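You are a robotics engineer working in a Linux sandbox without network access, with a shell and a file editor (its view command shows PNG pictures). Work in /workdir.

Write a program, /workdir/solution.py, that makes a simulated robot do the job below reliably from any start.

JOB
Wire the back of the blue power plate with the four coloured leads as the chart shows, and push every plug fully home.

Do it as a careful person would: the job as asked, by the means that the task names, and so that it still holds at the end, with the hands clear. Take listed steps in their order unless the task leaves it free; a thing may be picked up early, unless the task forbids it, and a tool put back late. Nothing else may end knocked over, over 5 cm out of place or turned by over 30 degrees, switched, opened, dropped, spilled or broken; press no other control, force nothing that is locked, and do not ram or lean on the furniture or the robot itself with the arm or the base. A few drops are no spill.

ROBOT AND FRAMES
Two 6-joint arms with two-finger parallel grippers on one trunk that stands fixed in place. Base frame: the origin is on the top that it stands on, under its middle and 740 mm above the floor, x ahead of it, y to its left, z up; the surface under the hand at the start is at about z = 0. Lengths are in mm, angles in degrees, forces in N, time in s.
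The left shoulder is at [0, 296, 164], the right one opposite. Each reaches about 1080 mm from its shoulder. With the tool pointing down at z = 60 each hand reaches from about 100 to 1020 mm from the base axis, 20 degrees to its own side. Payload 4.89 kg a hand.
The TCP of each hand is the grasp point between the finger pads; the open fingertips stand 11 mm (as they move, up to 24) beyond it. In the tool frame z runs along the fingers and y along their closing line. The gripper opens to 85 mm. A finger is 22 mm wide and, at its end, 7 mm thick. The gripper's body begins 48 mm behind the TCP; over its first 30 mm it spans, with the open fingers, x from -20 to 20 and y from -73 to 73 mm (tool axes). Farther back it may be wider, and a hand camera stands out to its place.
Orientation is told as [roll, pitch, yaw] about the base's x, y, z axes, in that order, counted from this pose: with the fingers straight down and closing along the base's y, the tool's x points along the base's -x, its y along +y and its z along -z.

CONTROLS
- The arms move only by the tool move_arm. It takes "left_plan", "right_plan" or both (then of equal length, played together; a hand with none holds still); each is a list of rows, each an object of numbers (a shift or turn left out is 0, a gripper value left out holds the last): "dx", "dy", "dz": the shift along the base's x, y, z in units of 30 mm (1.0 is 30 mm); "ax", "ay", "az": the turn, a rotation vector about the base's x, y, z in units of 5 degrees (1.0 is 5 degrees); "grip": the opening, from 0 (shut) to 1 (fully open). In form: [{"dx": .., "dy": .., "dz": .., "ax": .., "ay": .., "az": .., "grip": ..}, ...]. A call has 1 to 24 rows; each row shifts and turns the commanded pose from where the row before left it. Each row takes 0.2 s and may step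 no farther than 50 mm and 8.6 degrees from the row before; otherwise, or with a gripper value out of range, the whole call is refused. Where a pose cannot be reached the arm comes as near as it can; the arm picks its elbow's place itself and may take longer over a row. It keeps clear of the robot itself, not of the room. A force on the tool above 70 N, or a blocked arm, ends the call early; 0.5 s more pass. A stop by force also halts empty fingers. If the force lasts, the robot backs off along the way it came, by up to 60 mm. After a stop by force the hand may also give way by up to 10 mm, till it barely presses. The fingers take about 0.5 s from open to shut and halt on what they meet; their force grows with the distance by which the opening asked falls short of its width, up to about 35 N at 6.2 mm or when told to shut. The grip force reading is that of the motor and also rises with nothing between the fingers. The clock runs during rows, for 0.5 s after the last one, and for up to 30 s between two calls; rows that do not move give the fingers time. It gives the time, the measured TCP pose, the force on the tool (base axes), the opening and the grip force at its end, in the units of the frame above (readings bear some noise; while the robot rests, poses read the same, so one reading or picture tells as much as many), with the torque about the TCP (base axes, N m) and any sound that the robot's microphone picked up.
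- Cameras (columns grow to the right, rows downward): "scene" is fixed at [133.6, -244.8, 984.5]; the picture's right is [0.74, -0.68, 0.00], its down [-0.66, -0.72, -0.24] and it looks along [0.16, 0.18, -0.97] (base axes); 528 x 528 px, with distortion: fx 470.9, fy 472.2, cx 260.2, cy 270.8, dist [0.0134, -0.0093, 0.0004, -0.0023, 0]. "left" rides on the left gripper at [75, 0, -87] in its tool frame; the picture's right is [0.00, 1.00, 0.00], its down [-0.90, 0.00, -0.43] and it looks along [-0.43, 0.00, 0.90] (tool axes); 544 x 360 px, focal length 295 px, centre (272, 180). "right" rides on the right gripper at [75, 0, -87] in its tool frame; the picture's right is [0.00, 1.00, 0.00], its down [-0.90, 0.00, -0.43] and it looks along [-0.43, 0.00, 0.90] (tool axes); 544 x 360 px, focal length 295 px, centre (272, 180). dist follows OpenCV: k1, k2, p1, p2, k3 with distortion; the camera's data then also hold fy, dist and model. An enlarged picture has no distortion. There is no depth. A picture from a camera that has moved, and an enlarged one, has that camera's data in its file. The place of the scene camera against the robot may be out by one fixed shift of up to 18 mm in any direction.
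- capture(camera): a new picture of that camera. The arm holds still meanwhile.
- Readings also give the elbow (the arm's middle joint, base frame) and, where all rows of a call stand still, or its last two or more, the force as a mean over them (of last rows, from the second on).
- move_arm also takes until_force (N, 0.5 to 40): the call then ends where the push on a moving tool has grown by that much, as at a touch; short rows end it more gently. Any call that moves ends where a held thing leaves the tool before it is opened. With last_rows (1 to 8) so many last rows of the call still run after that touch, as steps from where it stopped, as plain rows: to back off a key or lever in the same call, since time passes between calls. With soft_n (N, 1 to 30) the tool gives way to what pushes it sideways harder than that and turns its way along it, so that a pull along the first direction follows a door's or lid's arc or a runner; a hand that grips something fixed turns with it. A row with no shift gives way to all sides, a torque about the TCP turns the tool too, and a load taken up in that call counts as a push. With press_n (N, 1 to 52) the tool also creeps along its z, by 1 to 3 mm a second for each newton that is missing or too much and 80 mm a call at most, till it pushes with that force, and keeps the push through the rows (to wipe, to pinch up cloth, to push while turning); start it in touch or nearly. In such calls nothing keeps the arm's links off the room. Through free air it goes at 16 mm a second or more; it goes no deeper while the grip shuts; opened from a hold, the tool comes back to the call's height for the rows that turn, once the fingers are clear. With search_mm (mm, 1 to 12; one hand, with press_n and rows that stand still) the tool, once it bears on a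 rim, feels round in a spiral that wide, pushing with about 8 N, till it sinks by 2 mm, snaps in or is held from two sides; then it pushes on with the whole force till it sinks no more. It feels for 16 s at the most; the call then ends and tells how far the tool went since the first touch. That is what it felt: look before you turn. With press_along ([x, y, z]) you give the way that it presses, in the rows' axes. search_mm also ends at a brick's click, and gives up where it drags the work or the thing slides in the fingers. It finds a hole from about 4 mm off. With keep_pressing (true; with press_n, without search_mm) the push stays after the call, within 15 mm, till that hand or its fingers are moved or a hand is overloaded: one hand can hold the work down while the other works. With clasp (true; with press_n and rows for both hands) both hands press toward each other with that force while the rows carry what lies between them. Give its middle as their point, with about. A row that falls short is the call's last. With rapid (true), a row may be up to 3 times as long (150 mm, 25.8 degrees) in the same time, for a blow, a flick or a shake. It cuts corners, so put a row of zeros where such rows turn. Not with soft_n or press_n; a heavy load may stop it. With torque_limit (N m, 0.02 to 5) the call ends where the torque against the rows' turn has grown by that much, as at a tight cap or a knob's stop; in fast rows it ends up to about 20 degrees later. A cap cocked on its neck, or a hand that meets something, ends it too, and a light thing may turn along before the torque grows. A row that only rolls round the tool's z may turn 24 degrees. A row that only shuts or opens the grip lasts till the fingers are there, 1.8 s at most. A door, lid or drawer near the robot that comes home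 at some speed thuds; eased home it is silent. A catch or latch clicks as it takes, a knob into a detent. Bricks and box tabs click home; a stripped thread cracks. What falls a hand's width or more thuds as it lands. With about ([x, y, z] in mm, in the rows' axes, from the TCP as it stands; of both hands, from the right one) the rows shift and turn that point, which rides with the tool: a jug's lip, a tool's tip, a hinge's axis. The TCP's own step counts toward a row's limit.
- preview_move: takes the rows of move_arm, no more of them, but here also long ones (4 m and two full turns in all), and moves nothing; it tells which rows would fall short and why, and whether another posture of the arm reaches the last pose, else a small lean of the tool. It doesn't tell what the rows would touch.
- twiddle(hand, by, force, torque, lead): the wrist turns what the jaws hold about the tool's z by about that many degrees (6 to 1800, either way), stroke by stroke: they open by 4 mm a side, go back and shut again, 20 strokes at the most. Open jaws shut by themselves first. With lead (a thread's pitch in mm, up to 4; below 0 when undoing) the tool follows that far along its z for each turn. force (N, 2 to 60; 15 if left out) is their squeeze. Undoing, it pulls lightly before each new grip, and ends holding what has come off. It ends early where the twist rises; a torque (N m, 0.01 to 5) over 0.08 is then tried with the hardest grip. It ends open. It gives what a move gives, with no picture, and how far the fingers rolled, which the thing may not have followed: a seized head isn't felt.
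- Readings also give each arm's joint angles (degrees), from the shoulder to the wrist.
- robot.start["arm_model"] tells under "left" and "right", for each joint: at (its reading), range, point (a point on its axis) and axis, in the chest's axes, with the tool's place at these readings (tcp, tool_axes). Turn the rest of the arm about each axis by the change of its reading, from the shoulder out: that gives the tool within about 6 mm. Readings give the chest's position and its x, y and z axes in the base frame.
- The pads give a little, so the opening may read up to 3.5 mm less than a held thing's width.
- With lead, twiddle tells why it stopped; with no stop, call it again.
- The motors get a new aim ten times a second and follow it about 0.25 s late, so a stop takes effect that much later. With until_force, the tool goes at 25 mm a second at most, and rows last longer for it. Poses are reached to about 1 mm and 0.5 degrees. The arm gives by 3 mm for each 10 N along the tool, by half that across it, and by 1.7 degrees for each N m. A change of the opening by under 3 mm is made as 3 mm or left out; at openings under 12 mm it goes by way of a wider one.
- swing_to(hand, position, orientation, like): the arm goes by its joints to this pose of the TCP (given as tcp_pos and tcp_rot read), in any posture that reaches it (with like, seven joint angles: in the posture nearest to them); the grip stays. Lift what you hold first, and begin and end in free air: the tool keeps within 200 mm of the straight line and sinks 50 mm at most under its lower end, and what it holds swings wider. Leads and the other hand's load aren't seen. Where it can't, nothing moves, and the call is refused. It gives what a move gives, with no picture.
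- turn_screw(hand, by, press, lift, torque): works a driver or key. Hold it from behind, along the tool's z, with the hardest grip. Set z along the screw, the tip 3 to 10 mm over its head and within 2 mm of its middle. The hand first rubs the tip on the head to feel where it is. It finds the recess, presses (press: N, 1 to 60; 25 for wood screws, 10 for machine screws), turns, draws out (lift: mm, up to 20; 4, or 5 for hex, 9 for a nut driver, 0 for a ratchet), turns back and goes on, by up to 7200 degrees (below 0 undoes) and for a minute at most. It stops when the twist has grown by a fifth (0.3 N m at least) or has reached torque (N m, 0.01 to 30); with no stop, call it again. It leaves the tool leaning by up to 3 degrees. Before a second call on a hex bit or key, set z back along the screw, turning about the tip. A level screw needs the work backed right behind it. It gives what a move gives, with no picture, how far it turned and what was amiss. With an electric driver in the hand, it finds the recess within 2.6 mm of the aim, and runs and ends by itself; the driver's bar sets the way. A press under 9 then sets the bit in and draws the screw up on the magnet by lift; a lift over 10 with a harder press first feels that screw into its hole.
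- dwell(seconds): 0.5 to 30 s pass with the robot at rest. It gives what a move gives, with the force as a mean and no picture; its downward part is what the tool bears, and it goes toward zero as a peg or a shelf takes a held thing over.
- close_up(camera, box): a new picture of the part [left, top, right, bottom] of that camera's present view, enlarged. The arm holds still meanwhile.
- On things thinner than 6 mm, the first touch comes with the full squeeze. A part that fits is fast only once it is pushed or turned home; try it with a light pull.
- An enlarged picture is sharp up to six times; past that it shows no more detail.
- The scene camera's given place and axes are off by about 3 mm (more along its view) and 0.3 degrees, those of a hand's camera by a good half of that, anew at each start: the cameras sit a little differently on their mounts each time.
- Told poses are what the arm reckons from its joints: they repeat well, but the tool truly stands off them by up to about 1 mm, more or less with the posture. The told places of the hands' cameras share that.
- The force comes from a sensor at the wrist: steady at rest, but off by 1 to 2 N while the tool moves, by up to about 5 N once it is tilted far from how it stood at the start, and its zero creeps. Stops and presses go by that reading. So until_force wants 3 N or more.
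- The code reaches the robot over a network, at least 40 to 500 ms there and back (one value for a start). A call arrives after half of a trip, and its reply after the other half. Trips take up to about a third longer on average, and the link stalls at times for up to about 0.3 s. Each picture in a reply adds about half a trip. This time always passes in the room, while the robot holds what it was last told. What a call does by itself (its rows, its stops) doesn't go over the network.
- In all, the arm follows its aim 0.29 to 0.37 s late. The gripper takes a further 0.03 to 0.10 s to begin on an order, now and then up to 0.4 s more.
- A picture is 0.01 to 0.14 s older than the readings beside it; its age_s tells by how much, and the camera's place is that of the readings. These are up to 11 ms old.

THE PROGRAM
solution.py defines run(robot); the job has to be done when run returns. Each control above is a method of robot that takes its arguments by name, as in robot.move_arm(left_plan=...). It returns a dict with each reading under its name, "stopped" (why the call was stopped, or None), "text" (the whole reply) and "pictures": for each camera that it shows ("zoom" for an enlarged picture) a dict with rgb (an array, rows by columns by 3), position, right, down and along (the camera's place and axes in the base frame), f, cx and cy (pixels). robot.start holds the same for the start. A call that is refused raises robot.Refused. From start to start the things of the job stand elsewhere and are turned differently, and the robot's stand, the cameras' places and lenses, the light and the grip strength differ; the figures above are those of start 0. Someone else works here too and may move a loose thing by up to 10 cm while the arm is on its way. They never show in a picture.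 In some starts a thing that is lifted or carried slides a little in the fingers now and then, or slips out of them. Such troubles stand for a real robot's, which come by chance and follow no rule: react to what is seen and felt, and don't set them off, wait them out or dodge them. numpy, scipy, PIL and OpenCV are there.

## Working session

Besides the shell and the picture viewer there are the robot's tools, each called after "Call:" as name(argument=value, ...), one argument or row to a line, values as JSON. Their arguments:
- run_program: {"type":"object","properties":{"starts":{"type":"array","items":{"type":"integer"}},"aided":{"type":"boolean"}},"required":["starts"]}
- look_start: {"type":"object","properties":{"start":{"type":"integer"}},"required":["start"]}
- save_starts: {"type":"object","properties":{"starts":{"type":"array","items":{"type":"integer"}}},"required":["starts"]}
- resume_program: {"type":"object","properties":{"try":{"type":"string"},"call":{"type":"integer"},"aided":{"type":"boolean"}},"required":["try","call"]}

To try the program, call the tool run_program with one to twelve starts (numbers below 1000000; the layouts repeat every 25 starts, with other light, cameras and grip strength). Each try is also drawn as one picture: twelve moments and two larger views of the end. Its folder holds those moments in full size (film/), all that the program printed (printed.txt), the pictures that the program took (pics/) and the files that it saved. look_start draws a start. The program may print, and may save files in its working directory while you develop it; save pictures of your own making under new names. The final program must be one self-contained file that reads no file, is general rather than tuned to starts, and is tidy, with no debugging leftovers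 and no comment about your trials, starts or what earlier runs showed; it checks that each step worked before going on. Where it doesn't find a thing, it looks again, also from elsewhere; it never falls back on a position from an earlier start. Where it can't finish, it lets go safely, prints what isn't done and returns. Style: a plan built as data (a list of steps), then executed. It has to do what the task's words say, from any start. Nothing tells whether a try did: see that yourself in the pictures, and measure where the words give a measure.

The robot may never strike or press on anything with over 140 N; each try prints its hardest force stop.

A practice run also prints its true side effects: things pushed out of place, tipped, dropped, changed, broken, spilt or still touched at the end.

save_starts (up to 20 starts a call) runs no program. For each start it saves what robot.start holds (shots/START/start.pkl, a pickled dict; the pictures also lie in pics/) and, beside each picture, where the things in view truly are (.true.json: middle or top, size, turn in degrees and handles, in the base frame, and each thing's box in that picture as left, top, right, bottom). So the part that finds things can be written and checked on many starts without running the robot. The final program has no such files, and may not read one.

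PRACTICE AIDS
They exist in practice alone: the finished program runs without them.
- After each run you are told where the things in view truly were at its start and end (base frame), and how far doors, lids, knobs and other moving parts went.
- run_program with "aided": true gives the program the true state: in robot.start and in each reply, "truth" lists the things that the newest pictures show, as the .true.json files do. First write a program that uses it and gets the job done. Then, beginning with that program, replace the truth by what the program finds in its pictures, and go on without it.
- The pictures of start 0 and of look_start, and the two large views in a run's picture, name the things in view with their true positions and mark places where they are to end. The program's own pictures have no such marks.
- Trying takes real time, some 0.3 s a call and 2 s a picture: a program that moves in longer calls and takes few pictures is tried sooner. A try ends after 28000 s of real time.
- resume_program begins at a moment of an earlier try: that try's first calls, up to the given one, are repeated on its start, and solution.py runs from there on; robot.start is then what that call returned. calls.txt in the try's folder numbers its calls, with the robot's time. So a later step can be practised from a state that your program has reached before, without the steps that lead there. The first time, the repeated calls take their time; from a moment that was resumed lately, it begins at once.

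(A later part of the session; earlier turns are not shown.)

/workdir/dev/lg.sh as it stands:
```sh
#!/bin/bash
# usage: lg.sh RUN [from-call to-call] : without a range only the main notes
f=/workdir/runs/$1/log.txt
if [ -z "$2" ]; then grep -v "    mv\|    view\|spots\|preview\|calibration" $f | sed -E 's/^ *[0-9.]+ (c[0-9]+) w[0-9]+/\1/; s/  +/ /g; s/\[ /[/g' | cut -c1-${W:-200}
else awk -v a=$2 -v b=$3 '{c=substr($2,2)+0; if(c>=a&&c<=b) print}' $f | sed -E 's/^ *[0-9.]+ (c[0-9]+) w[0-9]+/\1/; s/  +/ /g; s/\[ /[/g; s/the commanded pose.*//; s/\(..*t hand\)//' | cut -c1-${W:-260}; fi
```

```bash
cd /workdir/dev; cat m5_hand.py
```

```text
# ---------------------------------------------------------------- hands

OPEN = 85.0
FIELD_CORNER, FIELD_SIZE = (-105, -125, -175), (260, 251, 240)      # a box that holds the whole hand, in its tool frame


class Setback(Exception):
    """A step did not work out."""


def finger_reach(opening):
    """How far the fingertips stand beyond the TCP."""
    return 24.0 - 57.0 + np.sqrt(57.0 ** 2 - (opening / 2 - 5.6) ** 2)


def finger_boxes(opening):
    """Boxes around the finger on the tool's +y side, from the pad back to the palm."""
    tip, gap = finger_reach(opening), opening / 2
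    return np.array([[(-11, gap, tip - 38), (11, gap + 7.3, tip)],
                     [(-8, gap + 6, tip - 40), (8, gap + 13.5, tip - 6)],
                     [(-14, gap - 2, tip - 50), (14, gap + 26, tip - 37)],
                     [(-15, gap - 2, tip - 64), (15, gap + 38, tip - 47)],
                     [(-19, min(gap, 12), -90), (19, 62, -39 if opening < 45 else -46)],
                     [(-19, min(gap, 12), -90), (19, 74, -52)]])


@functools.cache
def hand_boxes(opening):
    """Boxes around the whole hand in the tool frame, with room to spare that grows away from the fingertips."""
    finger = finger_boxes(opening) + np.multiply.outer((0.8, 1.2, 3, 3, 4, 4), [[-1], [1]])
    behind = [[(-64, -23, -135), (-30, 23, -73)], [(-40, -40, -130), (40, 40, -75)],
              [(35, -29, -132), (80, 29, -79)], [(80, -29, -125), (114, 29, -68)]]
    return np.vstack([finger, np.sort(finger * [1, -1, 1], axis=1), behind])


@functools.cache
def hand_skin(opening):
    return np.vstack([box_skin(low, high, 8 if high[2] > -30 else 12) for low, high in hand_boxes(opening)])


@functools.cache
def hand_field(opening):
    """The gap to the hand, up to 40 mm, at each mm of a box in its tool frame."""
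    field = np.full(FIELD_SIZE, 40, np.int8)
    for box in hand_boxes(opening):
        x, y, z = (np.clip(np.maximum(low - np.arange(size), np.arange(size) - high), -40, 40).round().astype(np.int8)
                   for low, high, size in zip(*(box - FIELD_CORNER), FIELD_SIZE))
        np.minimum(field, np.maximum.outer(np.maximum.outer(x, y), z), out=field)
    return field


def gap_to_hand(tcp, opening, points):
    """How close these points come to a hand at this pose."""
    cells = np.rint(apply(inverse(tcp), points) - FIELD_CORNER).astype(int)
    return float(hand_field(round(opening)).take(np.ravel_multi_index(cells.T, FIELD_SIZE, mode="clip")).min())


def cord_price(tcp, opening, cords):
    """A price for the cord points that lie against or between the fingers at this pose."""
    x, y, z = apply(inverse(tcp), cords).T
    back = finger_reach(opening) - z
    depth = np.min([back, np.interp(back, (37, 47, 95, 100), (11, 19, 20, 42)) - np.abs(x),
                    opening / 2 + np.interp(back, (0, 6, 36, 38, 75), (7, 13, 14, 27, 63)) - np.abs(y)], axis=0)
    return float(ramp(depth, -2.5, 3) @ np.interp(back, (10, 35), (0.4, 0.7)))


class Hand:
    """One arm with its gripper and camera. All hands share one dict of the latest readings."""

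    def __init__(self, robot, name, readings):
        self.robot, self.name, self.readings = robot, name, readings
        self.arm = Arm(readings["arm_model"][name], np.array(readings["chest position"]))
        self.offset = np.eye(4)         # takes the poses that this arm tells into the frame that both share
        self.trim = np.eye(4)           # how the camera truly sits on its mount
        self.cast = np.zeros(2)
        self.partner = None
        self.aim = self.tcp
        self.lens = readings["pictures"][name]
        self.mount = inverse(self.tcp) @ camera_of(self.lens)

    @property
    def tcp(self):
        axes = Rotation.from_euler("xyz", self.readings[self.name + "_tcp_rot"], degrees=True).as_matrix()
        return self.offset @ pose(self.readings[self.name + "_tcp_pos"], axes @ TOOL_DOWN)

    @property
    def joints(self):
        return np.delete(self.readings[self.name + "_joint angles"], 2)

    @property
    def opening(self):
        return self.readings[self.name + "_opening"]

    @property
    def holding(self):
        return self.opening > 0.5

    def rows(self, poses):
        return [dict(zip(("dx", "dy", "dz", "ax", "ay", "az"),
                         map(float, np.concatenate([(end[:3, 3] - start[:3, 3]) / 30, turn_between(start, end) / 5]))))
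                for start, end in zip([self.aim] + poses, poses)]

    def send(self, rows, **options):
        reply = self.robot.move_arm(**{self.name + "_plan": rows}, **options)
        self.readings.update(reply)
        trace_move(self, rows, options, reply)  #D
        return reply

    def follow(self, path, pace=1.0, opening=None, **options):
        """Move through the poses of a path. Returns whether the hand got to its end."""
        steps = subdivide([self.aim] + path, 47 * pace, 8.2 * pace) + [path[-1]]
        if pace > 1:
            options["rapid"] = True
        for first in range(0, len(steps), 24):
            poses = steps[first:first + 24]
            rows = self.rows(poses)
            if opening is not None:
                rows[0]["grip"] = opening / OPEN
            stopped = self.send(rows, **options)["stopped"]
            if stopped or distance(self.tcp[:3, 3], poses[-1][:3, 3]) > 6 * max(pace, 1):
                self.aim = self.tcp
                return False
            self.aim = poses[-1]
        return True

    def creep(self, target, force):
        """Move gently and exactly to a pose close by, unless the push on the tool grows by this force."""
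        for _ in range(2):
            if not self.follow([target @ inverse(self.tcp) @ self.aim], 0.2, until_force=force):
                return False
            if distance(apply(self.tcp, 30 * UP), apply(target, 30 * UP)) < 0.6:
                break
        return True

    def press(self, force, **options):
        """Push straight down. Returns the robot's account of what it felt."""
        reply = self.send([{"dz": 0}] * 5, press_n=force, press_along=[0, 0, -1], **options)
        self.aim = self.tcp
        return reply["text"]

    def can_reach(self, path):
        """Ask the robot itself whether the arm can go along a path."""
        picks = np.unique(np.linspace(len(path) - 1, 0, 24).round().astype(int))
        try:
            reply = self.robot.preview_move(**{self.name + "_plan": self.rows([path[k] for k in picks])})
        except self.robot.Refused:
            return False
        if "every row is in reach" not in reply["text"]: note("PREVIEW", reply["text"])  #D
        return "every row is in reach" in reply["text"]

    def grip(self, opening):
        self.send([{"grip": opening / OPEN}])
        return self.opening

    def picture(self, point=None, width=None):
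        """A view from the hand's camera, enlarged to so many mm around a point if one is given."""
        if point is None:
            shot = self.robot.capture(camera=self.name)["pictures"][self.name]
        else:
            whole = View(self.lens["rgb"], self.tcp @ self.mount @ self.trim, self.lens["f"], (self.lens["cx"], self.lens["cy"]))
            size = np.array(whole.hidden.shape[::-1], float)
            half = size / 2 * np.clip(width * whole.scale(point) / size[1], 1 / 6, 1)
            middle = np.clip(whole.project(point), half, size - half)
            box = [float(edge) for edge in (*(middle - half), *(middle + half))]
            shot = self.robot.close_up(camera=self.name, box=box)["pictures"]["zoom"]
        camera = self.offset @ camera_of(shot) @ self.trim
        view = View(shot["rgb"], camera, shot["f"], (shot["cx"] - 0.5, shot["cy"] - 0.5), self.cast)
        for (low, high), side in itertools.product(finger_boxes(self.opening), (-1, 1)):
            view.paint(view.hidden, apply(self.tcp, box_corners(low - 0.7, high + 0.7) * [1, side, 1]))
        trace_view(self, view, shot)  #D
        return view


# ---------------------------------------------------------------- keeping clear

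TALL, LOW = 275.0, 85.0         # heights allowed for standing sheets and for other things on the bench
CRUISE = 150.0                  # the least height at which a hand goes from place to place
SIDE_LIMIT = 670.0              # the arms stay to the right of this y
REST_JOINTS = {"left": (-22, 8, 70, 78, 90, -22), "right": (-80, 8, 70, 78, 90, -50)}
TRUNK = np.array([(0, 0, 20, 52), (0, 0, 60, 52), (35, 0, 100, 38), (-60, 0, 100, 45)]
                 + [(14 - 0.21 * z, 0, z, 30) for z in range(120, 1000, 40)], float)


def arm_spheres(arm, joints):
    """Spheres (x, y, z, radius) around an arm: its shoulder, its long links, its wrist and its hand."""
    tcp, (base, shoulder, elbow, forearm, wrist, knuckle, centre) = arm.links(joints)
    inward, link = unit(shoulder - base), unit(centre - knuckle)

    def tube(start, end, radius, count):
        return np.column_stack([start + np.outer(np.arange(count) / (count - 1), end - start), np.full(count, radius)])

    hand = np.array([(0, 0, 5, 25), (0, 35, -55, 38), (0, -35, -55, 38), (-10, 0, -105, 48), (79, 0, -100, 30)], float)
    hand[:, :3] = apply(tcp, hand[:, :3])
    return (np.vstack([tube(base - 130 * UP, base + 10 * UP, 68, 4), tube(base + 50 * inward, shoulder + 10 * inward, 64, 3)]),
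            np.vstack([tube(shoulder, elbow, 52, 10)[2:], tube(elbow + 10 * inward, forearm, 62, 4), tube(forearm, wrist, 42, 10)[:-2]]),
            np.vstack([tube(forearm, wrist, 42, 10)[-2:], tube(wrist - 15 * inward, knuckle, 43, 5),
                       tube(knuckle - 15 * link, centre, 43, 4), tube(centre - 15 * tcp[:3, 2], centre + 100 * tcp[:3, 2], 43, 4)]),
            hand)


Stance = namedtuple("Stance", "tcp opening shoulder links wrist palm")


def stance(hand, tcp, opening):
    return Stance(tcp, opening, *arm_spheres(hand.arm, hand.arm.joints(tcp)))


def sphere_gap(these, those):
    return (cdist(these[:, :3], those[:, :3]) - these[:, 3:] - those[:, 3]).min()


class Room:
    """The heights of the things on the bench, and the ways around them for the hand at work."""

    CELL, CORNER = 2.0, np.array([-400.0, -1300.0])

    def __init__(self, hands):
        self.cells = lattice(self.CORNER[0] + self.CELL * np.arange(750), self.CORNER[1] + self.CELL * np.arange(1100), [0])[:, :, 0]
        self.ground = np.where(self.cells[..., 0] > 380, TALL, LOW)
        self.bench = self.ground
        self.rests, self.stances = {}, {}
        for hand in hands:
            self.set_rest(hand, REST_JOINTS[hand.name][0])

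    def set_rest(self, hand, swing):
        """Have a hand rest with its arm swung this far round."""
        self.rests[hand] = hand.arm.links((swing, *REST_JOINTS[hand.name][1:]))[0]
        self.stances[hand] = stance(hand, self.rests[hand], OPEN)

    @contextlib.contextmanager
    def standing(self, hand, tcp, opening):
        """Reckon with a hand at this pose, not at rest, while its partner moves."""
        before, self.stances[hand] = self.stances[hand], stance(hand, tcp, opening)
        try:
            yield
        finally:
            self.stances[hand] = before

    def height(self, points, heights=None):
        index = np.rint((np.asarray(points)[..., :2] - self.CORNER) / self.CELL).astype(int)
        index = np.clip(index, 0, np.array(self.ground.shape) - 1)
        return (self.ground if heights is None else heights)[index[..., 0], index[..., 1]]

    def add_box(self, frame, low, high):
        corners = apply(frame, box_corners(low, high))
        outline = cv2.convexHull(np.rint(8 * (corners[:, 1::-1] - self.CORNER[::-1]) / self.CELL).astype(np.int32))
        inside = cv2.fillConvexPoly(np.zeros(self.ground.shape, np.uint8), outline, 1, shift=3) > 0
        self.ground[inside] = np.maximum(self.ground[inside], corners[:, 2].max())

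    def set_bench(self, heights, boxes):
        """Set what stays where it is: a map of heights, and boxes on top of it."""
        self.bench = heights
        self.set_things(boxes)
        self.bench = self.ground

    def without_patch(self, point):
        """The map of what stays, less the small patch of it, if any, that covers this point."""
        patches = cv2.connectedComponents((self.bench > 0).astype(np.uint8))[1]
        patch = patches == self.height(point, patches)
        return np.where(patch, 0, self.bench) if patch.sum() * self.CELL ** 2 < 7000 else self.bench

    def set_things(self, boxes):
        """Replace the loose things on the bench by these boxes."""
        self.ground = self.bench.copy()
        for box in boxes:
            self.add_box(*box)

    def margins(self, hand, joints, tcp, opening, berth):
        """By how much (mm or degrees) a posture keeps each of its limits. berth is the gap due to the other hand."""
        skin, limits, other = apply(tcp, hand_skin(round(opening))), hand.arm.limits, self.stances[hand.partner]
        yield min((joints - limits[:, 0]).min() - 6, (limits[:, 1] - joints).min() - 6,
                  joints[2] - 22, 155 - joints[2], 68 - abs(joints[4] - 90))
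        yield max(-9.0, (skin[:, 2] - self.height(skin)).min())
        shoulder, links, wrist, palm = arm_spheres(hand.arm, joints)
        moving, whole = np.vstack([links, wrist]), np.vstack([links, wrist, palm])
        shell = (moving[:, None, :3] + (moving[:, None, 3:] + 20) * BALL).reshape(-1, 3)
        yield (shell[:, 2] - self.height(shell)).min()
        yield SIDE_LIMIT - max(shell[:, 1].max(), palm[:, 1].max() + 40)
        yield min(sphere_gap(palm, np.vstack([shoulder, links])), sphere_gap(wrist, np.vstack([shoulder, links[:8]]))) - 10
        yield min(sphere_gap(palm, other.wrist), sphere_gap(wrist, np.vstack([other.wrist, other.palm]))) - 40
        yield gap_to_hand(other.tcp, other.opening, skin) - berth if sphere_gap(palm, other.palm) < 80 else 0
        yield min(sphere_gap(whole, TRUNK) - 25, sphere_gap(whole, np.vstack([other.shoulder, other.links])) - 60,
                  sphere_gap(links, np.vstack([other.wrist, other.palm])) - 60)

    def strain(self, hand, tcp, opening, berth=25):
        """A price for a pose that grows as the arm nears its limits; infinite if it cannot stand there clear of everything."""
        joints = hand.arm.joints(tcp)
        for margin in [-1] if joints is None else self.margins(hand, joints, tcp, opening, berth):
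            if margin < 0:
                return np.inf
        return 2 * (ramp(joints[2], 138, 155) + ramp(joints[2], 45, 22) + ramp(abs(joints[4] - 90), 48, 68)
                    + ramp(abs(joints[5]), 145, 170) + ramp(abs(joints[3] - 90), 70, 130) + ramp(margin, 70, 0))

    def passable(self, hand, path, opening, berth=25):
        """Whether a path is clear. If it begins too close to something, it must not come any closer."""
        last = hand.arm.joints(path[0])
        if last is None:
            return False
        least = [0 if margin >= 0 else margin - 0.5 for margin in self.margins(hand, last, path[0], opening, berth)]
        for step in subdivide(path, 22, 7):
            joints = hand.arm.joints(step)
            if joints is None or np.abs(joints - last).max() > 40:
                return False
            for k, margin in enumerate(self.margins(hand, joints, step, opening, berth)):
                if margin < least[k]:
                    return False
                least[k] = min(0, max(least[k], margin - 0.5))
            last = joints
        return True

    def body(self, hand, joints):
        """Spheres around the trunk and the arms, as far as they can block the view of a hand's camera."""
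        other = self.stances[hand.partner]
        return np.vstack([TRUNK, other.shoulder, other.links, other.wrist, *arm_spheres(hand.arm, joints)[:3]])

    def in_sight(self, hand, joints, eye, point):
        spheres = self.body(hand, joints)
        line = point + np.outer(np.linspace(0.15, 1, 30), eye - point)
        return bool(np.all(gap_to_segment(spheres[:, :3], eye, point) > spheres[:, 3] + 18) and np.all(line[:, 2] > self.height(line)))

    def exits(self, hand, tcp, opening):
        """Clear ways from a pose up to where the hand is over all cords."""
        for back, part, level in itertools.product((0, 70), (0, 1, 0.5), (CRUISE, 260, 380, 125)):
            out = tcp @ pose(-back * UP)
            high = raised(out, level)
            way = [tcp, out, raised(out, min(110, out[2, 3] + 50)), blend(high, upright(high), part)]
            if self.passable(hand, way, opening):
                yield way

    def swing(self, hand, start, end, opening):
        """The poses on a clear way over all cords with the joints turning evenly; empty if there is none."""
        path = joint_path(hand.arm, start, end)
        return path if path and min(tcp[2, 3] for tcp in path) > 120 and self.passable(hand, [start] + path, opening) else []

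    def route(self, hand, start, end, opening):
        """A clear path between two poses, or None. If no direct one works, ways are grown from both ends till two meet."""
        exits = [self.exits(hand, tcp, opening) for tcp in (start, end)]
        trees, dice = ([], []), np.random.default_rng(0)
        for side in (0, 1) * 200:
            way = next(exits[side], None)
            if way is None and trees[side]:
                way = trees[side][dice.integers(len(trees[side]))]
                tcp = hand.arm.links(hand.arm.joints(way[-1]) + dice.normal(0, (18, 10, 10, 20, 20, 30)))[0]
                leg = self.swing(hand, way[-1], shifted(tcp, 90 * UP), opening)
                way = way + leg if leg else None
            if way is not None:
                trees[side].append(way)
                for other in sorted(trees[1 - side], key=lambda other: distance(*map(hand.arm.joints, (way[-1], other[-1]))))[:2]:
                    leg = self.swing(hand, way[-1], other[-1], opening)
                    if leg:
                        return without_repeats((way + leg + other[::-1])[::-1 if side else 1])
        return None


def joint_path(arm, start, end):
    """Poses from one pose to another with the joints turning evenly; empty if one is out of reach."""
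    first, last = arm.joints(start), arm.joints(end)
    if first is None or last is None:
        return []
    count = 1 + int(np.abs(last - first).max() / 14)
    return [arm.links(first + (last - first) * (k + 1) / count)[0] for k in range(count)]


def without_repeats(path):
    return [end for start, end in zip(path, path[1:]) if not np.allclose(start, end, atol=1e-3)] or path[-1:]
```

```bash
cd /workdir/dev; cat m7_survey.py m6_plate.py
```

```text
# ---------------------------------------------------------------- the bench around the plate

COLOURS = ("red", "yellow", "black", "green")
CHART_HALF_WIDTH, CHART_SLOPE, CHART_HEIGHT = 210.0, 1.8, 265.0
BLOCK = ((-40, -34, 0), (40, 34, 14.5))     # the wooden block beyond each end of the plate
BLOCK_HOLES = [(x, y) for x in (-22, 22) for y in (-20, 20)]


def bench_cast(views, plate):
    """A camera's colour cast, from the bare wood beside the plate."""
    spots = apply(plate, lattice(range(-150, 151, 10), (-115, -100, -85, 85, 100, 115), [0]).reshape(-1, 3))
    tints = [view.sample(chroma_of(view.rgb), view.project(spots))[view.shows(spots)] for view in views]
    return np.median(np.vstack(tints), axis=0) - WOOD_CHROMA


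def mosaic(views, images, frame, xs, ys, height):
    """The mean of several views' images on a level of a frame, and how many views show each cell."""
    shown = [1 - view.flatten(view.hidden, frame, xs, ys, height, 1.0) for view in views]
    total = sum(share * view.flatten(image, frame, xs, ys, height) for share, view, image in zip(shown, views, images))
    return total / np.maximum(sum(shown), 0.5), sum(shown)


def darkness(view, size):
    """How much darker than their surroundings the things under so many pixels across are, from 0 to 1."""
    light = cv2.GaussianBlur(view.rgb, (0, 0), 0.7).max(axis=2).astype(np.float32) + 12
    return 1 - light / cv2.morphologyEx(light, cv2.MORPH_CLOSE, disk(size / 2))


def find_chart(views, plate):
    """The frame at the middle of the chart's foot, with y pointing away from the plate."""
    xs, ys, best = np.arange(-420, 380, 4.0), np.arange(85, 330, 2.0), (-np.inf, None)
    whites = [view.mask("white") for view in views]
    for angle in range(-14, 15):
        frame = plate @ pose(axes=turn(angle * UP))
        white = mosaic(views, whites, frame, xs, ys, 0)[0]
        edge = ndimage.correlate1d(white, [-1] * 6 + [1] * 6, axis=1)
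        edge = ndimage.gaussian_filter1d(ndimage.uniform_filter1d(edge, int(CHART_HALF_WIDTH / 2), axis=0), 2, axis=0)
        i, j = np.unravel_index(edge.argmax(), edge.shape)
        best = max(best, (edge[i, j], frame @ pose([xs[i], ys[j] - 2, 0])), key=lambda option: option[0])
    return best[1]


def find_block(views, plate, end):
    """The frame of the wooden block at one end of the plate, from its four holes."""
    xs, ys = end * 205 + np.arange(-60, 61.0), np.arange(-65, 66.0)
    dark = cv2.GaussianBlur(mosaic(views, [darkness(view, 9) for view in views], plate, xs, ys, BLOCK[1][2])[0], (0, 0), 1.2)
    ring = disk(7).copy()
    ring[2:-2, 2:-2] &= 1 - disk(5)
    dots = np.clip(dark - cv2.dilate(dark, ring), 0, 0.25)
    score = cv2.GaussianBlur(sum(ndimage.shift(dots, hole, order=0) for hole in BLOCK_HOLES), (0, 0), 1.5)
    i, j = np.unravel_index(score.argmax(), score.shape)
    return plate @ pose([xs[i], ys[j], 0])


def without_lookalikes(views, colour, plate, chart):
    """Copies of the views with those parts of the chart and the plate hidden that have a lead's colour."""
    copies = []
    for view in views:
        alike = np.zeros_like(view.hidden)
        if colour == "black":
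            for low, high in PLATE_BOXES[:2]:
                view.paint(alike, apply(plate, box_corners(np.subtract(low, (2, 2, 0)), np.add(high, (2, 2, 0)))))
            for low, high in PLATE_BOXES[2:]:
                view.paint(alike, apply(plate, box_corners((low[0] + 1, low[1] + 1, 30), np.subtract(high, (1, 1, 0)))), 0)
        radius = {"black": 3.5, "yellow": 7.0}.get(colour)
        for hole in HOLES if radius else ():
            view.paint(alike, apply(plate, hole + box_corners((-radius, -radius, 0), (radius, radius, 0))))
        face = [(side * (CHART_HALF_WIDTH + 5), z / CHART_SLOPE, z) for side in (-1, 1) for z in (0, CHART_HEIGHT)]
        view.paint(alike, apply(chart, face))
        copies.append(View(view.rgb, view.camera, view.focal, view.centre, view.cast, view.hidden | alike))
    return copies


def clutter_heights(views, plate, xs, ys):
    """How high things other than the leads can stand on the bench, given where the views see bare wood."""
    bare = []
    for view in views:
        lit = darkness(view, 55 * bench_scale(view)) < 0.22
        vivid = ramp(chroma_of(view.rgb)[..., 1] - view.cast[1], 0.7, 0.9)
        leads = np.max([view.mask("red") * lit, view.mask("yellow") * lit * vivid, view.mask("green")], axis=0)
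        leads = cv2.dilate(leads, disk(2)) > 0.8
        wood = (cv2.GaussianBlur(view.mask("wood"), (0, 0), 0.8) > 0.5) & lit
        bare.append(cv2.morphologyEx((wood | leads).astype(np.uint8), cv2.MORPH_OPEN, disk(2)))
    heights, standing = np.zeros((len(xs), len(ys))), True
    for level in np.arange(0, LOW, LOW / 10):
        share, count = mosaic(views, bare, plate, xs, ys, level)
        solid = ((share * count < 0.6) & (count > 1.5)).astype(np.uint8)
        standing = standing & (cv2.morphologyEx(solid, cv2.MORPH_OPEN, disk(6 if level == 0 else 3)) > 0)
        heights[standing] = level + LOW / 10
        standing = cv2.dilate(standing.astype(np.uint8), disk(1)) > 0
    labels = cv2.connectedComponents((heights > 0).astype(np.uint8))[1]
    floor = np.isin(labels, labels[xs > xs[-1] - 100]) & (np.bincount(labels.ravel())[labels] > 2500)
    return cv2.dilate(np.where(floor, 0, heights), disk(6))


def bench_heights(cells, views, plate, chart):
    """The height of the chart and the clutter at each of these places. Unseen places count as taken."""
    xs, ys = np.arange(-480, 560, 2.0), np.arange(-340, 260, 2.0)
    clutter = clutter_heights(without_lookalikes(views, None, plate, chart), plate, xs, ys)
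    clutter[np.ix_(np.abs(xs) < 185, np.abs(ys) < 110)] = 0
    u, v, _ = np.moveaxis(apply(inverse(plate), cells), 2, 0)
    heights = ndimage.map_coordinates(clutter, [(u - xs[0]) / 2, (v - ys[0]) / 2], order=0)
    heights[u < xs[0]] = LOW
    heights[(u < xs[0] + 30) & (v > 80)] = TALL
    x, y, _ = np.moveaxis(apply(inverse(chart), cells), 2, 0)
    sheet = (np.abs(x) < CHART_HALF_WIDTH + 20) & (y > -25)
    heights[sheet] = np.clip((y[sheet] + 6) * CHART_SLOPE * 1.06, 0, TALL)
    return heights


def bench_scale(view):
    return view.scale(view.on_level(np.array(view.hidden.shape[::-1]) / 2, 10))


def place_on_rays(view, pixels, others, top):
    """For each pixel, the point on its ray that best meets the marked pixels of other views, and the miss in mm.

    others pairs each view with its map of distances to the marked pixels.
    """
    heights = np.arange(1, top, 1.0)
    points = np.stack([view.on_level(pixels, height) for height in heights], axis=1)
    total = count = 0
    for other, distances in others:
        spots = other.project(points)
        shown = other.sample(other.hidden, spots, 1.0) < 0.5
        total, count = total + shown * np.minimum(other.sample(distances, spots), 6), count + shown
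    miss = (total + 0.6) / (count + 0.3) + np.zeros(points.shape[:2])
    best, rows = (miss + 0.004 * heights).argmin(axis=1), np.arange(len(pixels))
    return points[rows, best], miss[rows, best]


def distances_to(marks, view):
    """For each pixel, how far it lies from the marked ones in mm; a little below zero inside them."""
    outside, inside = (cv2.distanceTransform(part, cv2.DIST_L2, 5) for part in (1 - marks, marks))
    return np.minimum(outside, 999) / bench_scale(view) - np.minimum(inside, 1.5 * bench_scale(view)) / bench_scale(view)


def cord_pixels(view, colour):
    """Marks for the pixels that show a cord of this colour, and pixels a few mm apart along its middle."""
    scale = bench_scale(view)
    share = view.mask(colour)
    if colour == "black":
        share = ramp(darkness(view, 9 * scale), 0.2, 0.45) * ramp(cv2.GaussianBlur(share, (0, 0), 0.7 * scale), 0.1, 0.4)
    marks = ((cv2.GaussianBlur(share, (0, 0), 0.4 * scale) > 0.5) & (view.hidden == 0)).astype(np.uint8)
    depth = cv2.GaussianBlur(cv2.distanceTransform(marks, cv2.DIST_L2, 5), (0, 0), 0.4 * scale)
    pixels = np.argwhere((depth > 0.9 * scale) & (depth > cv2.dilate(depth, np.ones((3, 3))) - 0.3))[:, ::-1]
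    return marks, pixels[np.unique(pixels // (1.5 * scale), axis=0, return_index=True)[1]][:20000]


def cord_points(views, colour, plate):
    """Points on the lead of this colour, about 3 mm apart."""
    marks, middles = zip(*(cord_pixels(view, colour) for view in views))
    maps, found = [distances_to(mark, view) for mark, view in zip(marks, views)], [np.zeros((0, 3))]
    for view, pixels in zip(views, middles):
        if len(pixels):
            points, miss = place_on_rays(view, pixels, [pair for pair in zip(views, maps) if pair[0] is not view], 125)
            found.append(points[miss < 0.5])
    points = np.vstack(found)
    if colour == "black":
        local = apply(inverse(plate), points)
        printed = [np.all((local > np.subtract(low, 2)) & (local < np.add(high, (2, 2, 1.2))), axis=1) for low, high in PLATE_BOXES]
        points = points[~np.any(printed, axis=0)]
    kept, tree = np.ones(len(points), bool), cKDTree(points)
    for first, second in sorted(tree.query_pairs(2.5)):
        kept[second] &= not kept[first]
    points = points[kept]
    gaps = cdist(points, points)
    pieces = connected_components(gaps < 9)[1]
    return points[np.isin(pieces, pieces[np.any((pieces[:, None] == pieces) & (gaps > 22), axis=1)])]


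def cords_under(views, seat, plug):
    """Points of cords in the gap between a terminal and the plug over it, by colour; in the frame of the plug's seat."""
    points = lattice(BODY[0] - np.arange(1.5, 10), np.arange(-7.5, 8), np.arange(-6.5, 7)).reshape(-1, 3)
    ayes, noes = {colour: 0 for colour in COLOURS}, 0
    for view in views:
        view = view.crop(apply(seat, (BODY[0], 0, 0)), 30, 4)
        for part in PARTS.values():
            view.hide(apply(plug, (part[:, None] + 0.8 * BALL).reshape(-1, 3)))
        pixels, shown = view.project(apply(seat, points)), view.shows(apply(seat, points))
        marks = {colour: cord_pixels(view, colour)[0] for colour in COLOURS}
        marks["yellow"] &= chroma_of(view.rgb)[..., 1] - view.cast[1] > 1.05
        ayes = {colour: ayes[colour] + shown * (view.sample(marks[colour], pixels) > 0.5) for colour in COLOURS}
        noes = noes + shown * (view.sample(cv2.dilate(sum(marks.values()), disk(4)), pixels) < 0.5)
    return {colour: points[(ayes[colour] > 0) & (noes == 0)] for colour in COLOURS}


def trace_cord(points, frame, length):
    """The line of a plug's cord in steps of 3 mm, from its boot on as far as it can be followed through these points."""
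    line, way = list(apply(frame, [(BOOT_X, y, 0) for y in (7, 10, 13)])), frame[:3, 1]
    while 3 * len(line) < length:
        offsets = points - line[-1]
        gaps, ahead = np.linalg.norm(offsets, axis=1), unit(offsets) @ way
        misfit = np.where((gaps > 3.5) & (ahead > 0.1), gaps + 14 * (1 - ahead), np.inf)
        if misfit.min(initial=np.inf) < 24:
            way = unit(np.exp(-misfit / 2.5) @ offsets)
        elif len(line) > 8:
            break
        line.append(np.maximum(line[-1] + 3 * way, (-np.inf, -np.inf, 2.2)))
    return np.array(line)


def plug_spots(views, colour):
    """Places that may hold a plug of this colour, each with the share of the views that agree on it."""
    marks, middles = [], []
    for view in views:
        scale = bench_scale(view)
        solid = ((cv2.GaussianBlur(view.mask(colour), (0, 0), scale) > 0.5) & (view.hidden == 0)).astype(np.uint8)
        depth = cv2.GaussianBlur(cv2.distanceTransform(solid, cv2.DIST_L2, 5), (0, 0), 1.5 * scale) / scale
        peaks = (depth > 4.0) & (depth < 10.5) & (depth >= cv2.dilate(depth, disk(9 * scale)))
        labels = cv2.connectedComponents((depth > 3.6).astype(np.uint8))[1]
        peaks &= np.bincount(labels.ravel())[labels] < 420 * scale ** 2
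        marks.append(cv2.dilate(peaks.astype(np.uint8), disk(2 * scale)))
        middles.append(np.argwhere(peaks)[:, ::-1])
    maps, found = [distances_to(mark, view) for mark, view in zip(marks, views)], []
    for view, pixels in zip(views, middles):
        if len(pixels):
            found += zip(*place_on_rays(view, pixels, [pair for pair in zip(views, maps) if pair[0] is not view], 85))
    spots = []
    for point, _ in sorted(found, key=lambda sighting: sighting[1]):
        if all(distance(point, spot) > 14 for spot, _ in spots):
            votes = [view.sample(gaps, view.project(point[None]))[0] < 5 for view, gaps in zip(views, maps) if view.shows(point)[0]]
            spots.append((point, sum(votes) / (len(votes) + 1)))
    return spots


# ---------------------------------------------------------------- the plate
# The plate's frame lies on the bench under its middle, with x running from the inlet to the socket.

SOCKET_TOP = 50.0
TERMINALS = {name: np.array([x, y, SOCKET_TOP]) for name, (x, y) in {
    "inlet L": (-88, 32), "inlet E": (-88, 0), "inlet N": (-88, -32), "switch IN": (-12, 18), "switch OUT": (-12, -18),
    "socket E": (72, 18), "socket L": (56, -16), "socket N": (88, -16)}.items()}
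HOLES = np.array(list(TERMINALS.values()))
PLATE_BOXES = [((-135, -62, 0), (135, 62, 8)), ((-135, -40, 0), (135, 40, 26)), ((-120, -52, 0), (120, 52, 30)),
               ((-135, -22, 0), (135, 22, 33)), ((-110, -45, 0), (-74, 45, 50)), ((-29, -38, 0), (5, 38, 50)),
               ((39, -37, 0), (105, 37, 50))]


def brass_match(view, frame, radius, step, square):
    """How well each place around a frame's origin matches a terminal's brass collar, and the places' x and y."""
    axis, near = (step * np.arange(-round(r / step), round(r / step) + 1) for r in (radius + 8, 8))
    x, y = np.abs(np.meshgrid(near, near))
    collar = ramp(np.maximum(x, y) if square else np.hypot(x, y) - 0.7, 6.5, 5.5) * ramp(np.hypot(x, y), 2.3, 3.3)
    gold = np.clip(chroma_of(view.rgb)[..., 1], -0.2, 0.9)
    match = cv2.matchTemplate(view.flatten(gold, frame, axis, axis, 0), collar.astype(np.float32), cv2.TM_CCOEFF_NORMED)
    return match, axis[len(near) // 2:-(len(near) // 2)]


def blue_middle(view):
    """The middle of the largest deep blue patch on the bench, or None."""
    xs, ys = np.arange(50, 750, 4.0), np.arange(-1000, 700, 4.0)
    blue = view.flatten(view.mask("blue") * (1 - view.hidden), np.eye(4), xs, ys, 30)
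    share = cv2.GaussianBlur(blue, (0, 0), 18)
    i, j = np.unravel_index(share.argmax(), share.shape)
    return np.array([xs[i], ys[j], SOCKET_TOP]) if share[i, j] > 0.02 else None


def find_plate(view):
    """The plate's frame from the pattern of its terminals, or None."""
    middle = blue_middle(view)
    if middle is None:
        return None
    match, axis = brass_match(view, pose(middle), 180, 1.0, False)
    peaks = np.argwhere((match > 0.5) & (match == ndimage.maximum_filter(match, 15)))
    peaks = middle[:2] + axis[peaks[np.argsort(-match[tuple(peaks.T)])[:24]]]
    best, plate = 4.0, None
    for (a, b), (c, d) in itertools.product(itertools.permutations(peaks[:12], 2), itertools.combinations(HOLES[:, :2], 2)):
        if distance(c, d) > 60 and abs(distance(a, b) - distance(c, d)) < 4:
            axes = turn(UP * (bearing(b - a) - bearing(d - c)))
            frame = pose([*((a + b) / 2 - axes[:2, :2] @ (c + d) / 2), 0], axes)
            hits = ramp(cdist(apply(frame, HOLES)[:, :2], peaks).min(axis=1), 6, 1).sum()
            if hits > best:
                best, plate = hits, frame
    return plate


def terminal_pixel(view, plate, hole, radius=7):
    """Where a bare terminal shows in a view, or None if it is covered or out of sight."""
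    frame = plate @ pose(hole)
    if not view.shows(apply(frame, box_corners((-8, -8, 0), (8, 8, 0)))).all():
        return None
    match, axis = brass_match(view, frame, radius, 0.25, True)
    if match.max() < 0.8:
        return None
    i, j = ndimage.center_of_mass(np.maximum(0, match - match.max() + 0.04))
    return view.project(apply(frame, [axis[0] + 0.25 * i, axis[0] + 0.25 * j, 0]))


def calibrate(views, plate):
    """The plate's frame and how the camera truly sits on its mount, from the terminals seen from several sides."""
    seen = [(k, hole, terminal_pixel(view, plate, hole, 15)) for k, view in enumerate(views) for hole in HOLES]
    seen = [sighting for sighting in seen if sighting[2] is not None]
    if len(seen) < 8:
        raise Setback("too few terminals show")
    spread = np.concatenate([[2.5] * 3, [0.25] * 3, [30, 30, 0.7, 0.1, 0.1, 10], [0.35] * (3 * len(views))])

    def unpack(x):
        return pose(x[:3], turn(x[3:6])), plate @ pose(x[6:9], turn(x[9:12])), x[12:].reshape(-1, 3)

    def errors(x):
        trim, frame, slides = unpack(x)
        back = [view.camera @ inverse(trim) @ inverse(view.camera) @ frame for view in views]
        misses = np.array([views[k].project(apply(back[k], hole) + slides[k]) - pixel for k, hole, pixel in seen]) / 0.25
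        return np.concatenate([(misses / (1 + misses ** 2 / 9) ** 0.25).ravel(), x / spread])

    result = least_squares(errors, np.zeros(len(spread)), x_scale=spread)
    note("calibration", len(seen), result.x, "rms", 0.25 * np.std(result.fun[:2 * len(seen)]))  #D
    return unpack(result.x)[:2]
```

```bash
cd /workdir/dev; cat x2.py; python3 lg.py '020_start3'; cat load.py show.py top.py
```

```text
def run(robot):
    job = Job(robot); restore(job, _state.pop("resume")); job.mind_plugs()
    for wait in (0.5, 10, 0.5):
        job.push_on("socket N"); robot.dwell(seconds=wait)
    for t, colour in (("socket L", "yellow"), ("socket N", "black")):
        try:
            hand, grip, seat = job.unplug(t)
            try: job.insert(hand, grip, colour, seat)
            except Setback as e: note(e); hand.press(20, search_mm=5)
            job.seated[t] = seat; job.let_go(hand); job.press_home(t); job.press_home(t)
        except Setback as e: note(e)
    job.inspect_plate()
020_start3 pr0.0(+2.4) pr1.0(+1.7) pr0.6(+1.5) !c668 a plug that is not home cannot be drawn out U1/3:y263 U4/3:y229 U7/3:y250 U10/3:y215 !c713 NO ROUTE left [378.01 -69.31 204.13] [317.27 -270.21 160.47] U13/3:y226 !c715 a cord lies across the terminal pr0.3(+2.4) pr0.2(+2.8)
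import glob,pickle,time,sys,json
for _f in sorted(glob.glob('/workdir/dev/m[0-9]*_*.py')): exec(compile(open(_f).read(),_f,'exec'))
from tools import sheet,pic
np.set_printoptions(precision=2,suppress=True,linewidth=200)
def note(*a): print(*[round(float(x), 2) if isinstance(x, (float, np.floating)) else x for x in a])
def trace_move(*a): pass
def trace_view(*a): pass
def trace_plug(*a): pass
def dump(*a): pass
def rundir(r): return glob.glob('/workdir/runs/'+r)[0]
def getview(r,k):
    d=pickle.load(open(rundir(r)+'/v%03d.pkl'%k,'rb'))
    v=View(cv2.imdecode(d['png'],1),d['camera'],d['focal'],d['centre'],d['cast'],cv2.imdecode(d['hidden'],0)); v.d=d; v.id=k
    return v
def shown(v):
    im=v.rgb.copy(); im[v.hidden>0]=im[v.hidden>0]*0.7+np.array([0,0,70]); return im
def tcp_of(st,h): return pose(st[h+'_tcp_pos'],Rotation.from_euler('xyz',st[h+'_tcp_rot'],degrees=True).as_matrix()@TOOL_DOWN)
def oldview(f,cast=None):
    p,o=pic(f); st=o['st']; h=min(HANDS,key=lambda h:distance(st[h+'_tcp_pos'],p['position']))
    if cast is None: cast=np.median(chroma_of(p['rgb'][:220]).reshape(-1,2),0)-WOOD_CHROMA
    v=View(p['rgb'],camera_of(p),p['f'],(p['cx']-.5,p['cy']-.5),cast)
    for (low, high), side in itertools.product(finger_boxes(st[h+'_opening']), (-1, 1)):
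        v.paint(v.hidden, apply(tcp_of(st,h), box_corners(low - 0.7, high + 0.7) * [1, side, 1]))
    v.hand=h; v.o=o
    return v
def draw(view,plug,near=None,size=200,r=24):
    P=Patch(view,plug.colour if plug else 'red',plug.position if plug else near); im=P.view.rgb.copy()
    im[P.view.hidden>0]=im[P.view.hidden>0]*0.7+np.array([0,0,70])
    if plug:
        pts,n,names,off,cl=P.edges(plug.frame,0.4)
        for q,c in zip(P.view.project(pts),cl): cv2.circle(im,tuple(np.round(q).astype(int)),1,(0,255,255) if c>0.5 else (255,0,255),-1)
    k=int((36-r)*5); im=im[k:len(im)-k,k:len(im)-k]
    return cv2.resize(im,(size,size),interpolation=cv2.INTER_AREA)
_t=open('/workdir/dev/dev_trace.py').read()
for _n,_e in (('def trace_choice','def _snapshot'),('def restore','def skip_step')): exec(_t[_t.index(_n):_t.index(_e)])
def getjob(r,c):
    d=pickle.load(open(rundir(r)+'/state%s.pkl'%c,'rb'))
    class R: start={**pickle.load(open('/workdir/shots/0/start.pkl','rb')),**d['readings'],'arm_model':d['model']}
    J=Job(R); restore(J,d); return J
import re
def job_at(r,c):
    """job with the hands where they stood after call c"""
    ks=[int(re.findall(r'state(\d+)',f)[0]) for f in glob.glob(rundir(r)+'/state*.pkl')]; J=getjob(r,max(k for k in ks if k<=c))
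    for l in open(rundir(r)+'/log.txt'):
        m=re.match(r' *[\d.]+ c(\d+) w\d+ +mv (\w) \d+ (?:\{.*?\})? (\[.*?\]) (\[.*?\]) F.* o ([\d.]+)',l)
        if m and int(m[1])<=c:
            h=J.hands[m[2]=='r']; h.readings[h.name+'_tcp_pos']=eval(m[3]); h.readings[h.name+'_tcp_rot']=eval(m[4]); h.readings[h.name+'_opening']=float(m[5]); h.aim=h.tcp
            j=h.arm.joints(h.aim)
            if j is not None: h.readings[h.name+'_joint angles']=np.insert(j,2,0)
    J.mind_plugs(); return J
from load import *
r=sys.argv[1]; ids=[]
for a in sys.argv[2:]:
    ids+=list(range(int(a.split('-')[0]),int(a.split('-')[-1])+1))
import os
ids=[k for k in ids if os.path.exists(rundir(r)+'/v%03d.pkl'%k)]
ims=[shown(getview(r,k)) for k in ids]; cols=3 if len(ims)<=9 else 4 if len(ims)<=20 else 6
f=3/cols
sheet([cv2.resize(i,None,fx=f,fy=f,interpolation=cv2.INTER_AREA) for i in ims],'/workdir/v/a.png',cols,ids)
from load import *
# top.py RUN[:call] ... : the plate from above at the last (or given) inspection, rectified
def inspections(r):
    out=[];L=open(rundir(r)+'/log.txt').read().split('\n'); want=False
    for l in L:
        m=re.match(r' *[\d.]+ c(\d+) w\d+ +(.*)',l)
        if not m: continue
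        if m[2].startswith(('STEP connect','STEP look')): want=int(m[1])
        elif want and m[2].startswith('view'): out.append((want,int(m[2].split()[1]))); want=False
    return out
if __name__=='__main__':
  ims=[];labs=[]
  for a in sys.argv[1:]:
   r,*c=a.split(':')
   for d in sorted(glob.glob('/workdir/runs/'+r)):
    r=d.split('/')[-1]; I=inspections(r); plate=pickle.load(open(d+'/bench.pkl','rb'))[0]
    for cc,k in (I[-1:] if not c else I if c[0]=='all' else [min(I,key=lambda i:abs(i[0]-int(x))) for x in c[0].split(',')]):
        v=getview(r,k); im=v.flatten(v.rgb,plate,np.arange(-170,170,.85),np.arange(115,-115,-.85),50).transpose(1,0,2)
        ims.append(np.ascontiguousarray(im.astype(np.uint8))); labs.append(r.split('start')[1]+'/c%d'%cc)
  sheet(ims,'../v/a.png',min(4,len(ims)),labs)
```

```bash
cd /workdir/dev; python3 show.py 020_start3 1-15; W=170 ./lg.sh 020_start3 660 720 | head -90
```

```text
c660 mv l 3 [238.5, -197.0, 131.0] [-0.3, 0.0, 29.9] F [0.6, -0.6, -0.5] [0.11, 0.1, -0.03] o 0.0
c660 pressed socket N 2.4 0.0
c661 mv l 5 [238.1, -196.6, 121.2] [0.2, -0.1, 29.9] F [-0.5, 0.0, -0.2] [0.04, -0.05, 0.02] o 0.0
c662 mv l 5 {'until_force': 5} [238.4, -197.3, 94.4] [-0.2, 0.0, 29.9] F [-0.1, 0.9, 1.2] [0.08, 0.01, 0.02] o 0.0 stopped in row 5 : the force on the tool changed by as 
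c663 mv l 5 {'press_n': 50, 'press_along': [0, 0, -1]} [238.7, -197.7, 92.7] [-0.5, -0.1, 29.9] F [-6.3, 9.7, 48.9] [0.38, 0.0, 0.0] o 0.0
c664 mv l 3 [238.1, -197.2, 131.3] [-0.3, 0.0, 29.9] F [-0.4, -0.4, -1.3] [0.08, -0.03, 0.01] o 0.0
c664 pressed socket N 2.7 1.0
c665 mv l 5 [238.3, -196.8, 121.2] [0.2, -0.1, 29.9] F [-0.2, -0.4, -0.7] [0.07, 0.0, 0.01] o 0.0
c666 mv l 5 {'until_force': 5} [238.2, -196.9, 93.8] [0.3, -0.1, 29.9] F [-0.5, 0.7, 1.0] [-0.03, -0.03, 0.03] o 0.0 stopped in row 5 : the force on the tool changed by a
c667 mv l 5 {'press_n': 50, 'press_along': [0, 0, -1]} [238.8, -198.2, 92.3] [-0.1, -0.2, 29.9] F [-5.9, 9.3, 47.4] [0.43, 0.07, 0.03] o 0.0
c668 mv l 3 [238.3, -196.7, 130.5] [0.0, -0.2, 29.9] F [-0.6, -0.5, -1.6] [0.12, -0.06, 0.0] o 0.0
c668 pressed socket N 2.1 0.6
c668 a plug that is not home cannot be drawn out
c669 mv l 21 [612.8, 499.2, 424.6] [0.4, 0.2, -0.1] F [0.4, -0.4, -0.8] [0.1, 0.05, 0.01] o 84.8
c670 mv r 19 [252.7, -178.6, 129.6] [0.1, 15.3, 51.4] F [-0.2, -1.5, 0.4] [0.24, -0.03, 0.01] o 18.7
c671 mv r 7 {'until_force': 8} [245.4, -189.5, 83.9] [-0.2, 14.9, 51.8] F [-0.6, -1.0, 0.8] [0.18, -0.07, 0.03] o 18.7
c672 mv r 2 {'until_force': 8} [244.6, -190.6, 83.5] [0.3, 14.6, 51.9] F [-0.4, -1.1, 0.6] [0.21, -0.05, 0.02] o 18.7
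c673 mv r 1 [244.6, -190.4, 83.4] [0.3, 14.6, 51.9] F [-1.0, -0.9, 0.5] [0.25, -0.03, 0.01] o 12.1
c674 mv r 8 [245.6, -188.4, 92.7] [0.1, 15.0, 51.5] F [-1.0, -1.0, -0.5] [0.15, -0.12, 0.02] o 12.1 heard: pop
c675 view 0 right [214.31 -227.96 200.5 ] [0.11 0.15 -0.98] 813
c675 in hand [0] black 0.66 [0.76 0.63 0.25 0.96] d [0.8 -0.15 0.6 ] [-0.01 -0.04 -0. ]
c676 mv r 2 [246.2, -187.1, 108.7] [0.1, 15.0, 51.5] F [-0.9, -1.5, -0.2] [0.23, -0.11, 0.02] o 12.1
c677 mv r 3 {'until_force': 5} [245.7, -190.2, 92.7] [0.1, 15.0, 51.5] F [-0.1, -1.3, -0.1] [0.18, 0.04, 0.01] o 12.1
c678 mv r 2 {'until_force': 5} [244.4, -188.7, 92.8] [-0.3, 15.3, 51.8] F [-0.9, -1.1, 0.5] [0.18, -0.1, 0.02] o 12.1
c679 view 1 right [213.21 -227.63 201.11] [0.11 0.14 -0.98] 915
c680 mv l 9 [377.8, -69.3, 204.6] [-44.2, -8.4, -79.5] F [1.3, 0.9, 0.2] [-0.06, 0.09, 0.06] o 84.8
c681 view 2 left [422.87 22.39 254.94] [-0.53 -0.63 -0.58] 1771
c682 mv l 5 [259.7, -12.8, 208.1] [-36.9, -15.9, -48.6] F [-0.3, 2.0, 0.7] [-0.15, -0.1, 0.13] o 84.8
c683 view 3 left [240.13 89.48 254.51] [-0.01 -0.82 -0.58] 1770
c683 under [1, 2, 3] [0, 263, 87, 0]
c684 mv l 11 [612.6, 498.8, 424.8] [0.3, 0.1, 0.2] F [-0.7, -1.1, -0.5] [0.19, -0.09, -0.01] o 84.8
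c685 mv r 2 {'until_force': 5} [244.7, -189.6, 92.8] [0.2, 15.0, 51.5] F [-0.2, -1.4, 0.4] [0.22, -0.01, 0.01] o 12.1
c686 mv r 2 {'until_force': 5} [245.6, -189.4, 93.9] [0.2, 15.0, 52.0] F [-0.2, -2.1, 0.4] [0.32, -0.02, -0.01] o 12.1
c687 view 4 right [214.52 -229.06 201.8 ] [0.11 0.15 -0.98] 921
c688 mv l 9 [377.6, -69.5, 204.6] [-44.5, -8.5, -79.7] F [0.8, 1.4, 0.2] [-0.09, 0.03, 0.12] o 84.8
c689 view 5 left [423.66 22.09 254.44] [-0.53 -0.62 -0.57] 1770
c690 mv l 5 [259.3, -12.3, 208.6] [-36.6, -16.1, -48.6] F [-0.6, 1.7, 0.9] [-0.09, -0.15, 0.15] o 84.8
c691 view 6 left [239.03 89.88 254.91] [0. -0.82 -0.58] 1770
c691 under [4, 5, 6] [0, 229, 80, 0]
c692 mv l 11 [612.8, 499.0, 424.6] [0.2, 0.2, -0.1] F [-0.7, -0.3, -0.7] [0.08, -0.09, -0.01] o 84.8
c693 mv r 2 {'until_force': 5} [245.6, -189.3, 93.7] [0.2, 15.0, 52.0] F [-0.6, -2.1, 0.3] [0.31, -0.07, -0.01] o 12.1
c694 mv r 2 {'until_force': 5} [244.4, -189.5, 92.8] [-0.1, 14.6, 51.4] F [-0.3, -1.4, 0.4] [0.22, -0.01, 0.0] o 12.1
c695 view 7 right [212.38 -229.28 200.2 ] [0.12 0.15 -0.98] 914
c696 mv l 9 [377.0, -69.6, 204.5] [-44.4, -8.7, -79.7] F [1.2, 1.6, 0.2] [-0.14, 0.08, 0.13] o 84.8
c697 view 8 left [422.86 21.98 254.54] [-0.53 -0.63 -0.57] 1771
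c698 mv l 5 [258.6, -12.4, 208.8] [-36.7, -15.9, -48.7] F [-0.6, 1.6, 1.2] [-0.06, -0.14, 0.14] o 84.8
c699 view 9 left [238.73 89.68 255.41] [-0. -0.82 -0.58] 1771
c699 under [7, 8, 9] [0, 250, 74, 0]
c700 mv l 11 [612.5, 499.1, 425.1] [0.1, 0.1, 0.0] F [-0.5, -0.6, -1.5] [0.13, -0.08, 0.0] o 84.8
c701 mv r 2 {'until_force': 5} [244.5, -189.3, 92.7] [0.2, 15.0, 51.5] F [0.1, -1.5, 0.1] [0.23, 0.03, -0.02] o 12.1
c702 mv r 2 {'until_force': 5} [245.6, -188.8, 93.6] [-0.2, 15.3, 51.9] F [-0.3, -1.7, 0.4] [0.26, -0.03, -0.01] o 12.1
c703 view 10 right [214.41 -227.73 201.71] [0.11 0.14 -0.98] 919
c704 mv l 9 [376.9, -69.4, 205.1] [-44.4, -8.3, -79.6] F [1.2, 1.5, 0.6] [-0.09, 0.02, 0.14] o 84.8
c705 view 11 left [422.56 22.09 255.54] [-0.53 -0.62 -0.57] 1770
c706 mv l 5 [258.5, -12.5, 208.8] [-36.8, -15.9, -48.7] F [-0.9, 1.2, 0.6] [-0.07, -0.15, 0.16] o 84.8
c707 view 12 left [238.63 89.78 255.31] [-0. -0.82 -0.58] 1770
c707 under [10, 11, 12] [0, 215, 81, 0]
c708 mv l 11 [612.2, 499.1, 425.3] [0.1, 0.2, -0.2] F [-1.1, 0.0, -1.0] [0.02, -0.16, 0.0] o 84.8
c709 mv r 2 {'until_force': 5} [244.5, -189.6, 93.5] [0.2, 15.0, 52.0] F [-0.4, -1.8, 0.0] [0.27, -0.03, 0.0] o 12.1
c710 mv r 2 {'until_force': 5} [245.7, -189.0, 93.4] [0.2, 15.0, 51.5] F [-0.7, -2.0, 0.7] [0.3, -0.09, 0.01] o 12.1
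c711 view 13 right [214.51 -228.87 201.3 ] [0.11 0.15 -0.98] 918
c712 mv l 9 [376.5, -69.3, 205.2] [-44.4, -8.5, -79.6] F [0.9, 1.5, 0.2] [-0.12, 0.01, 0.15] o 84.8
c713 view 14 left [422.16 22.59 255.44] [-0.53 -0.63 -0.57] 1771
c713 NO ROUTE left [378.01 -69.31 204.13] [317.27 -270.21 160.47]
c714 mv l 5 [258.3, -12.7, 209.0] [-36.8, -16.1, -48.9] F [-0.9, 1.7, 1.0] [-0.09, -0.19, 0.18] o 84.8
c715 view 15 left [238.63 89.37 255.31] [-0. -0.82 -0.58] 1771
c715 under [13, 14, 15] [0, 226, 76, 0]
c715 a cord lies across the terminal
c716 mv r 5 {'press_n': 20, 'press_along': [0, 0, -1], 'search_mm': 5} [246.3, -189.2, 80.7] [0.4, 16.7, 51.4] F [-0.8, -1.8, 1.0] [0.33, -0.06, 0.01] o 12.1 the right to
c717 mv r 1 [246.3, -189.2, 80.7] [0.4, 16.7, 51.4] F [-0.4, -2.0, 0.4] [0.33, -0.04, 0.02] o 18.7
c718 mv r 7 [264.8, -166.9, 176.9] [0.4, 16.7, 51.4] F [-0.5, -1.8, -0.2] [0.25, -0.04, -0.01] o 18.7
c719 mv l 11 [612.3, 498.4, 425.3] [0.1, 0.2, -0.4] F [-0.3, -0.5, -0.6] [0.12, -0.03, 0.0] o 84.8
c720 mv r 5 [239.1, -196.6, 122.1] [0.0, 0.0, 60.3] F [0.0, 0.3, 0.3] [-0.05, 0.03, 0.05] o 0.0
```

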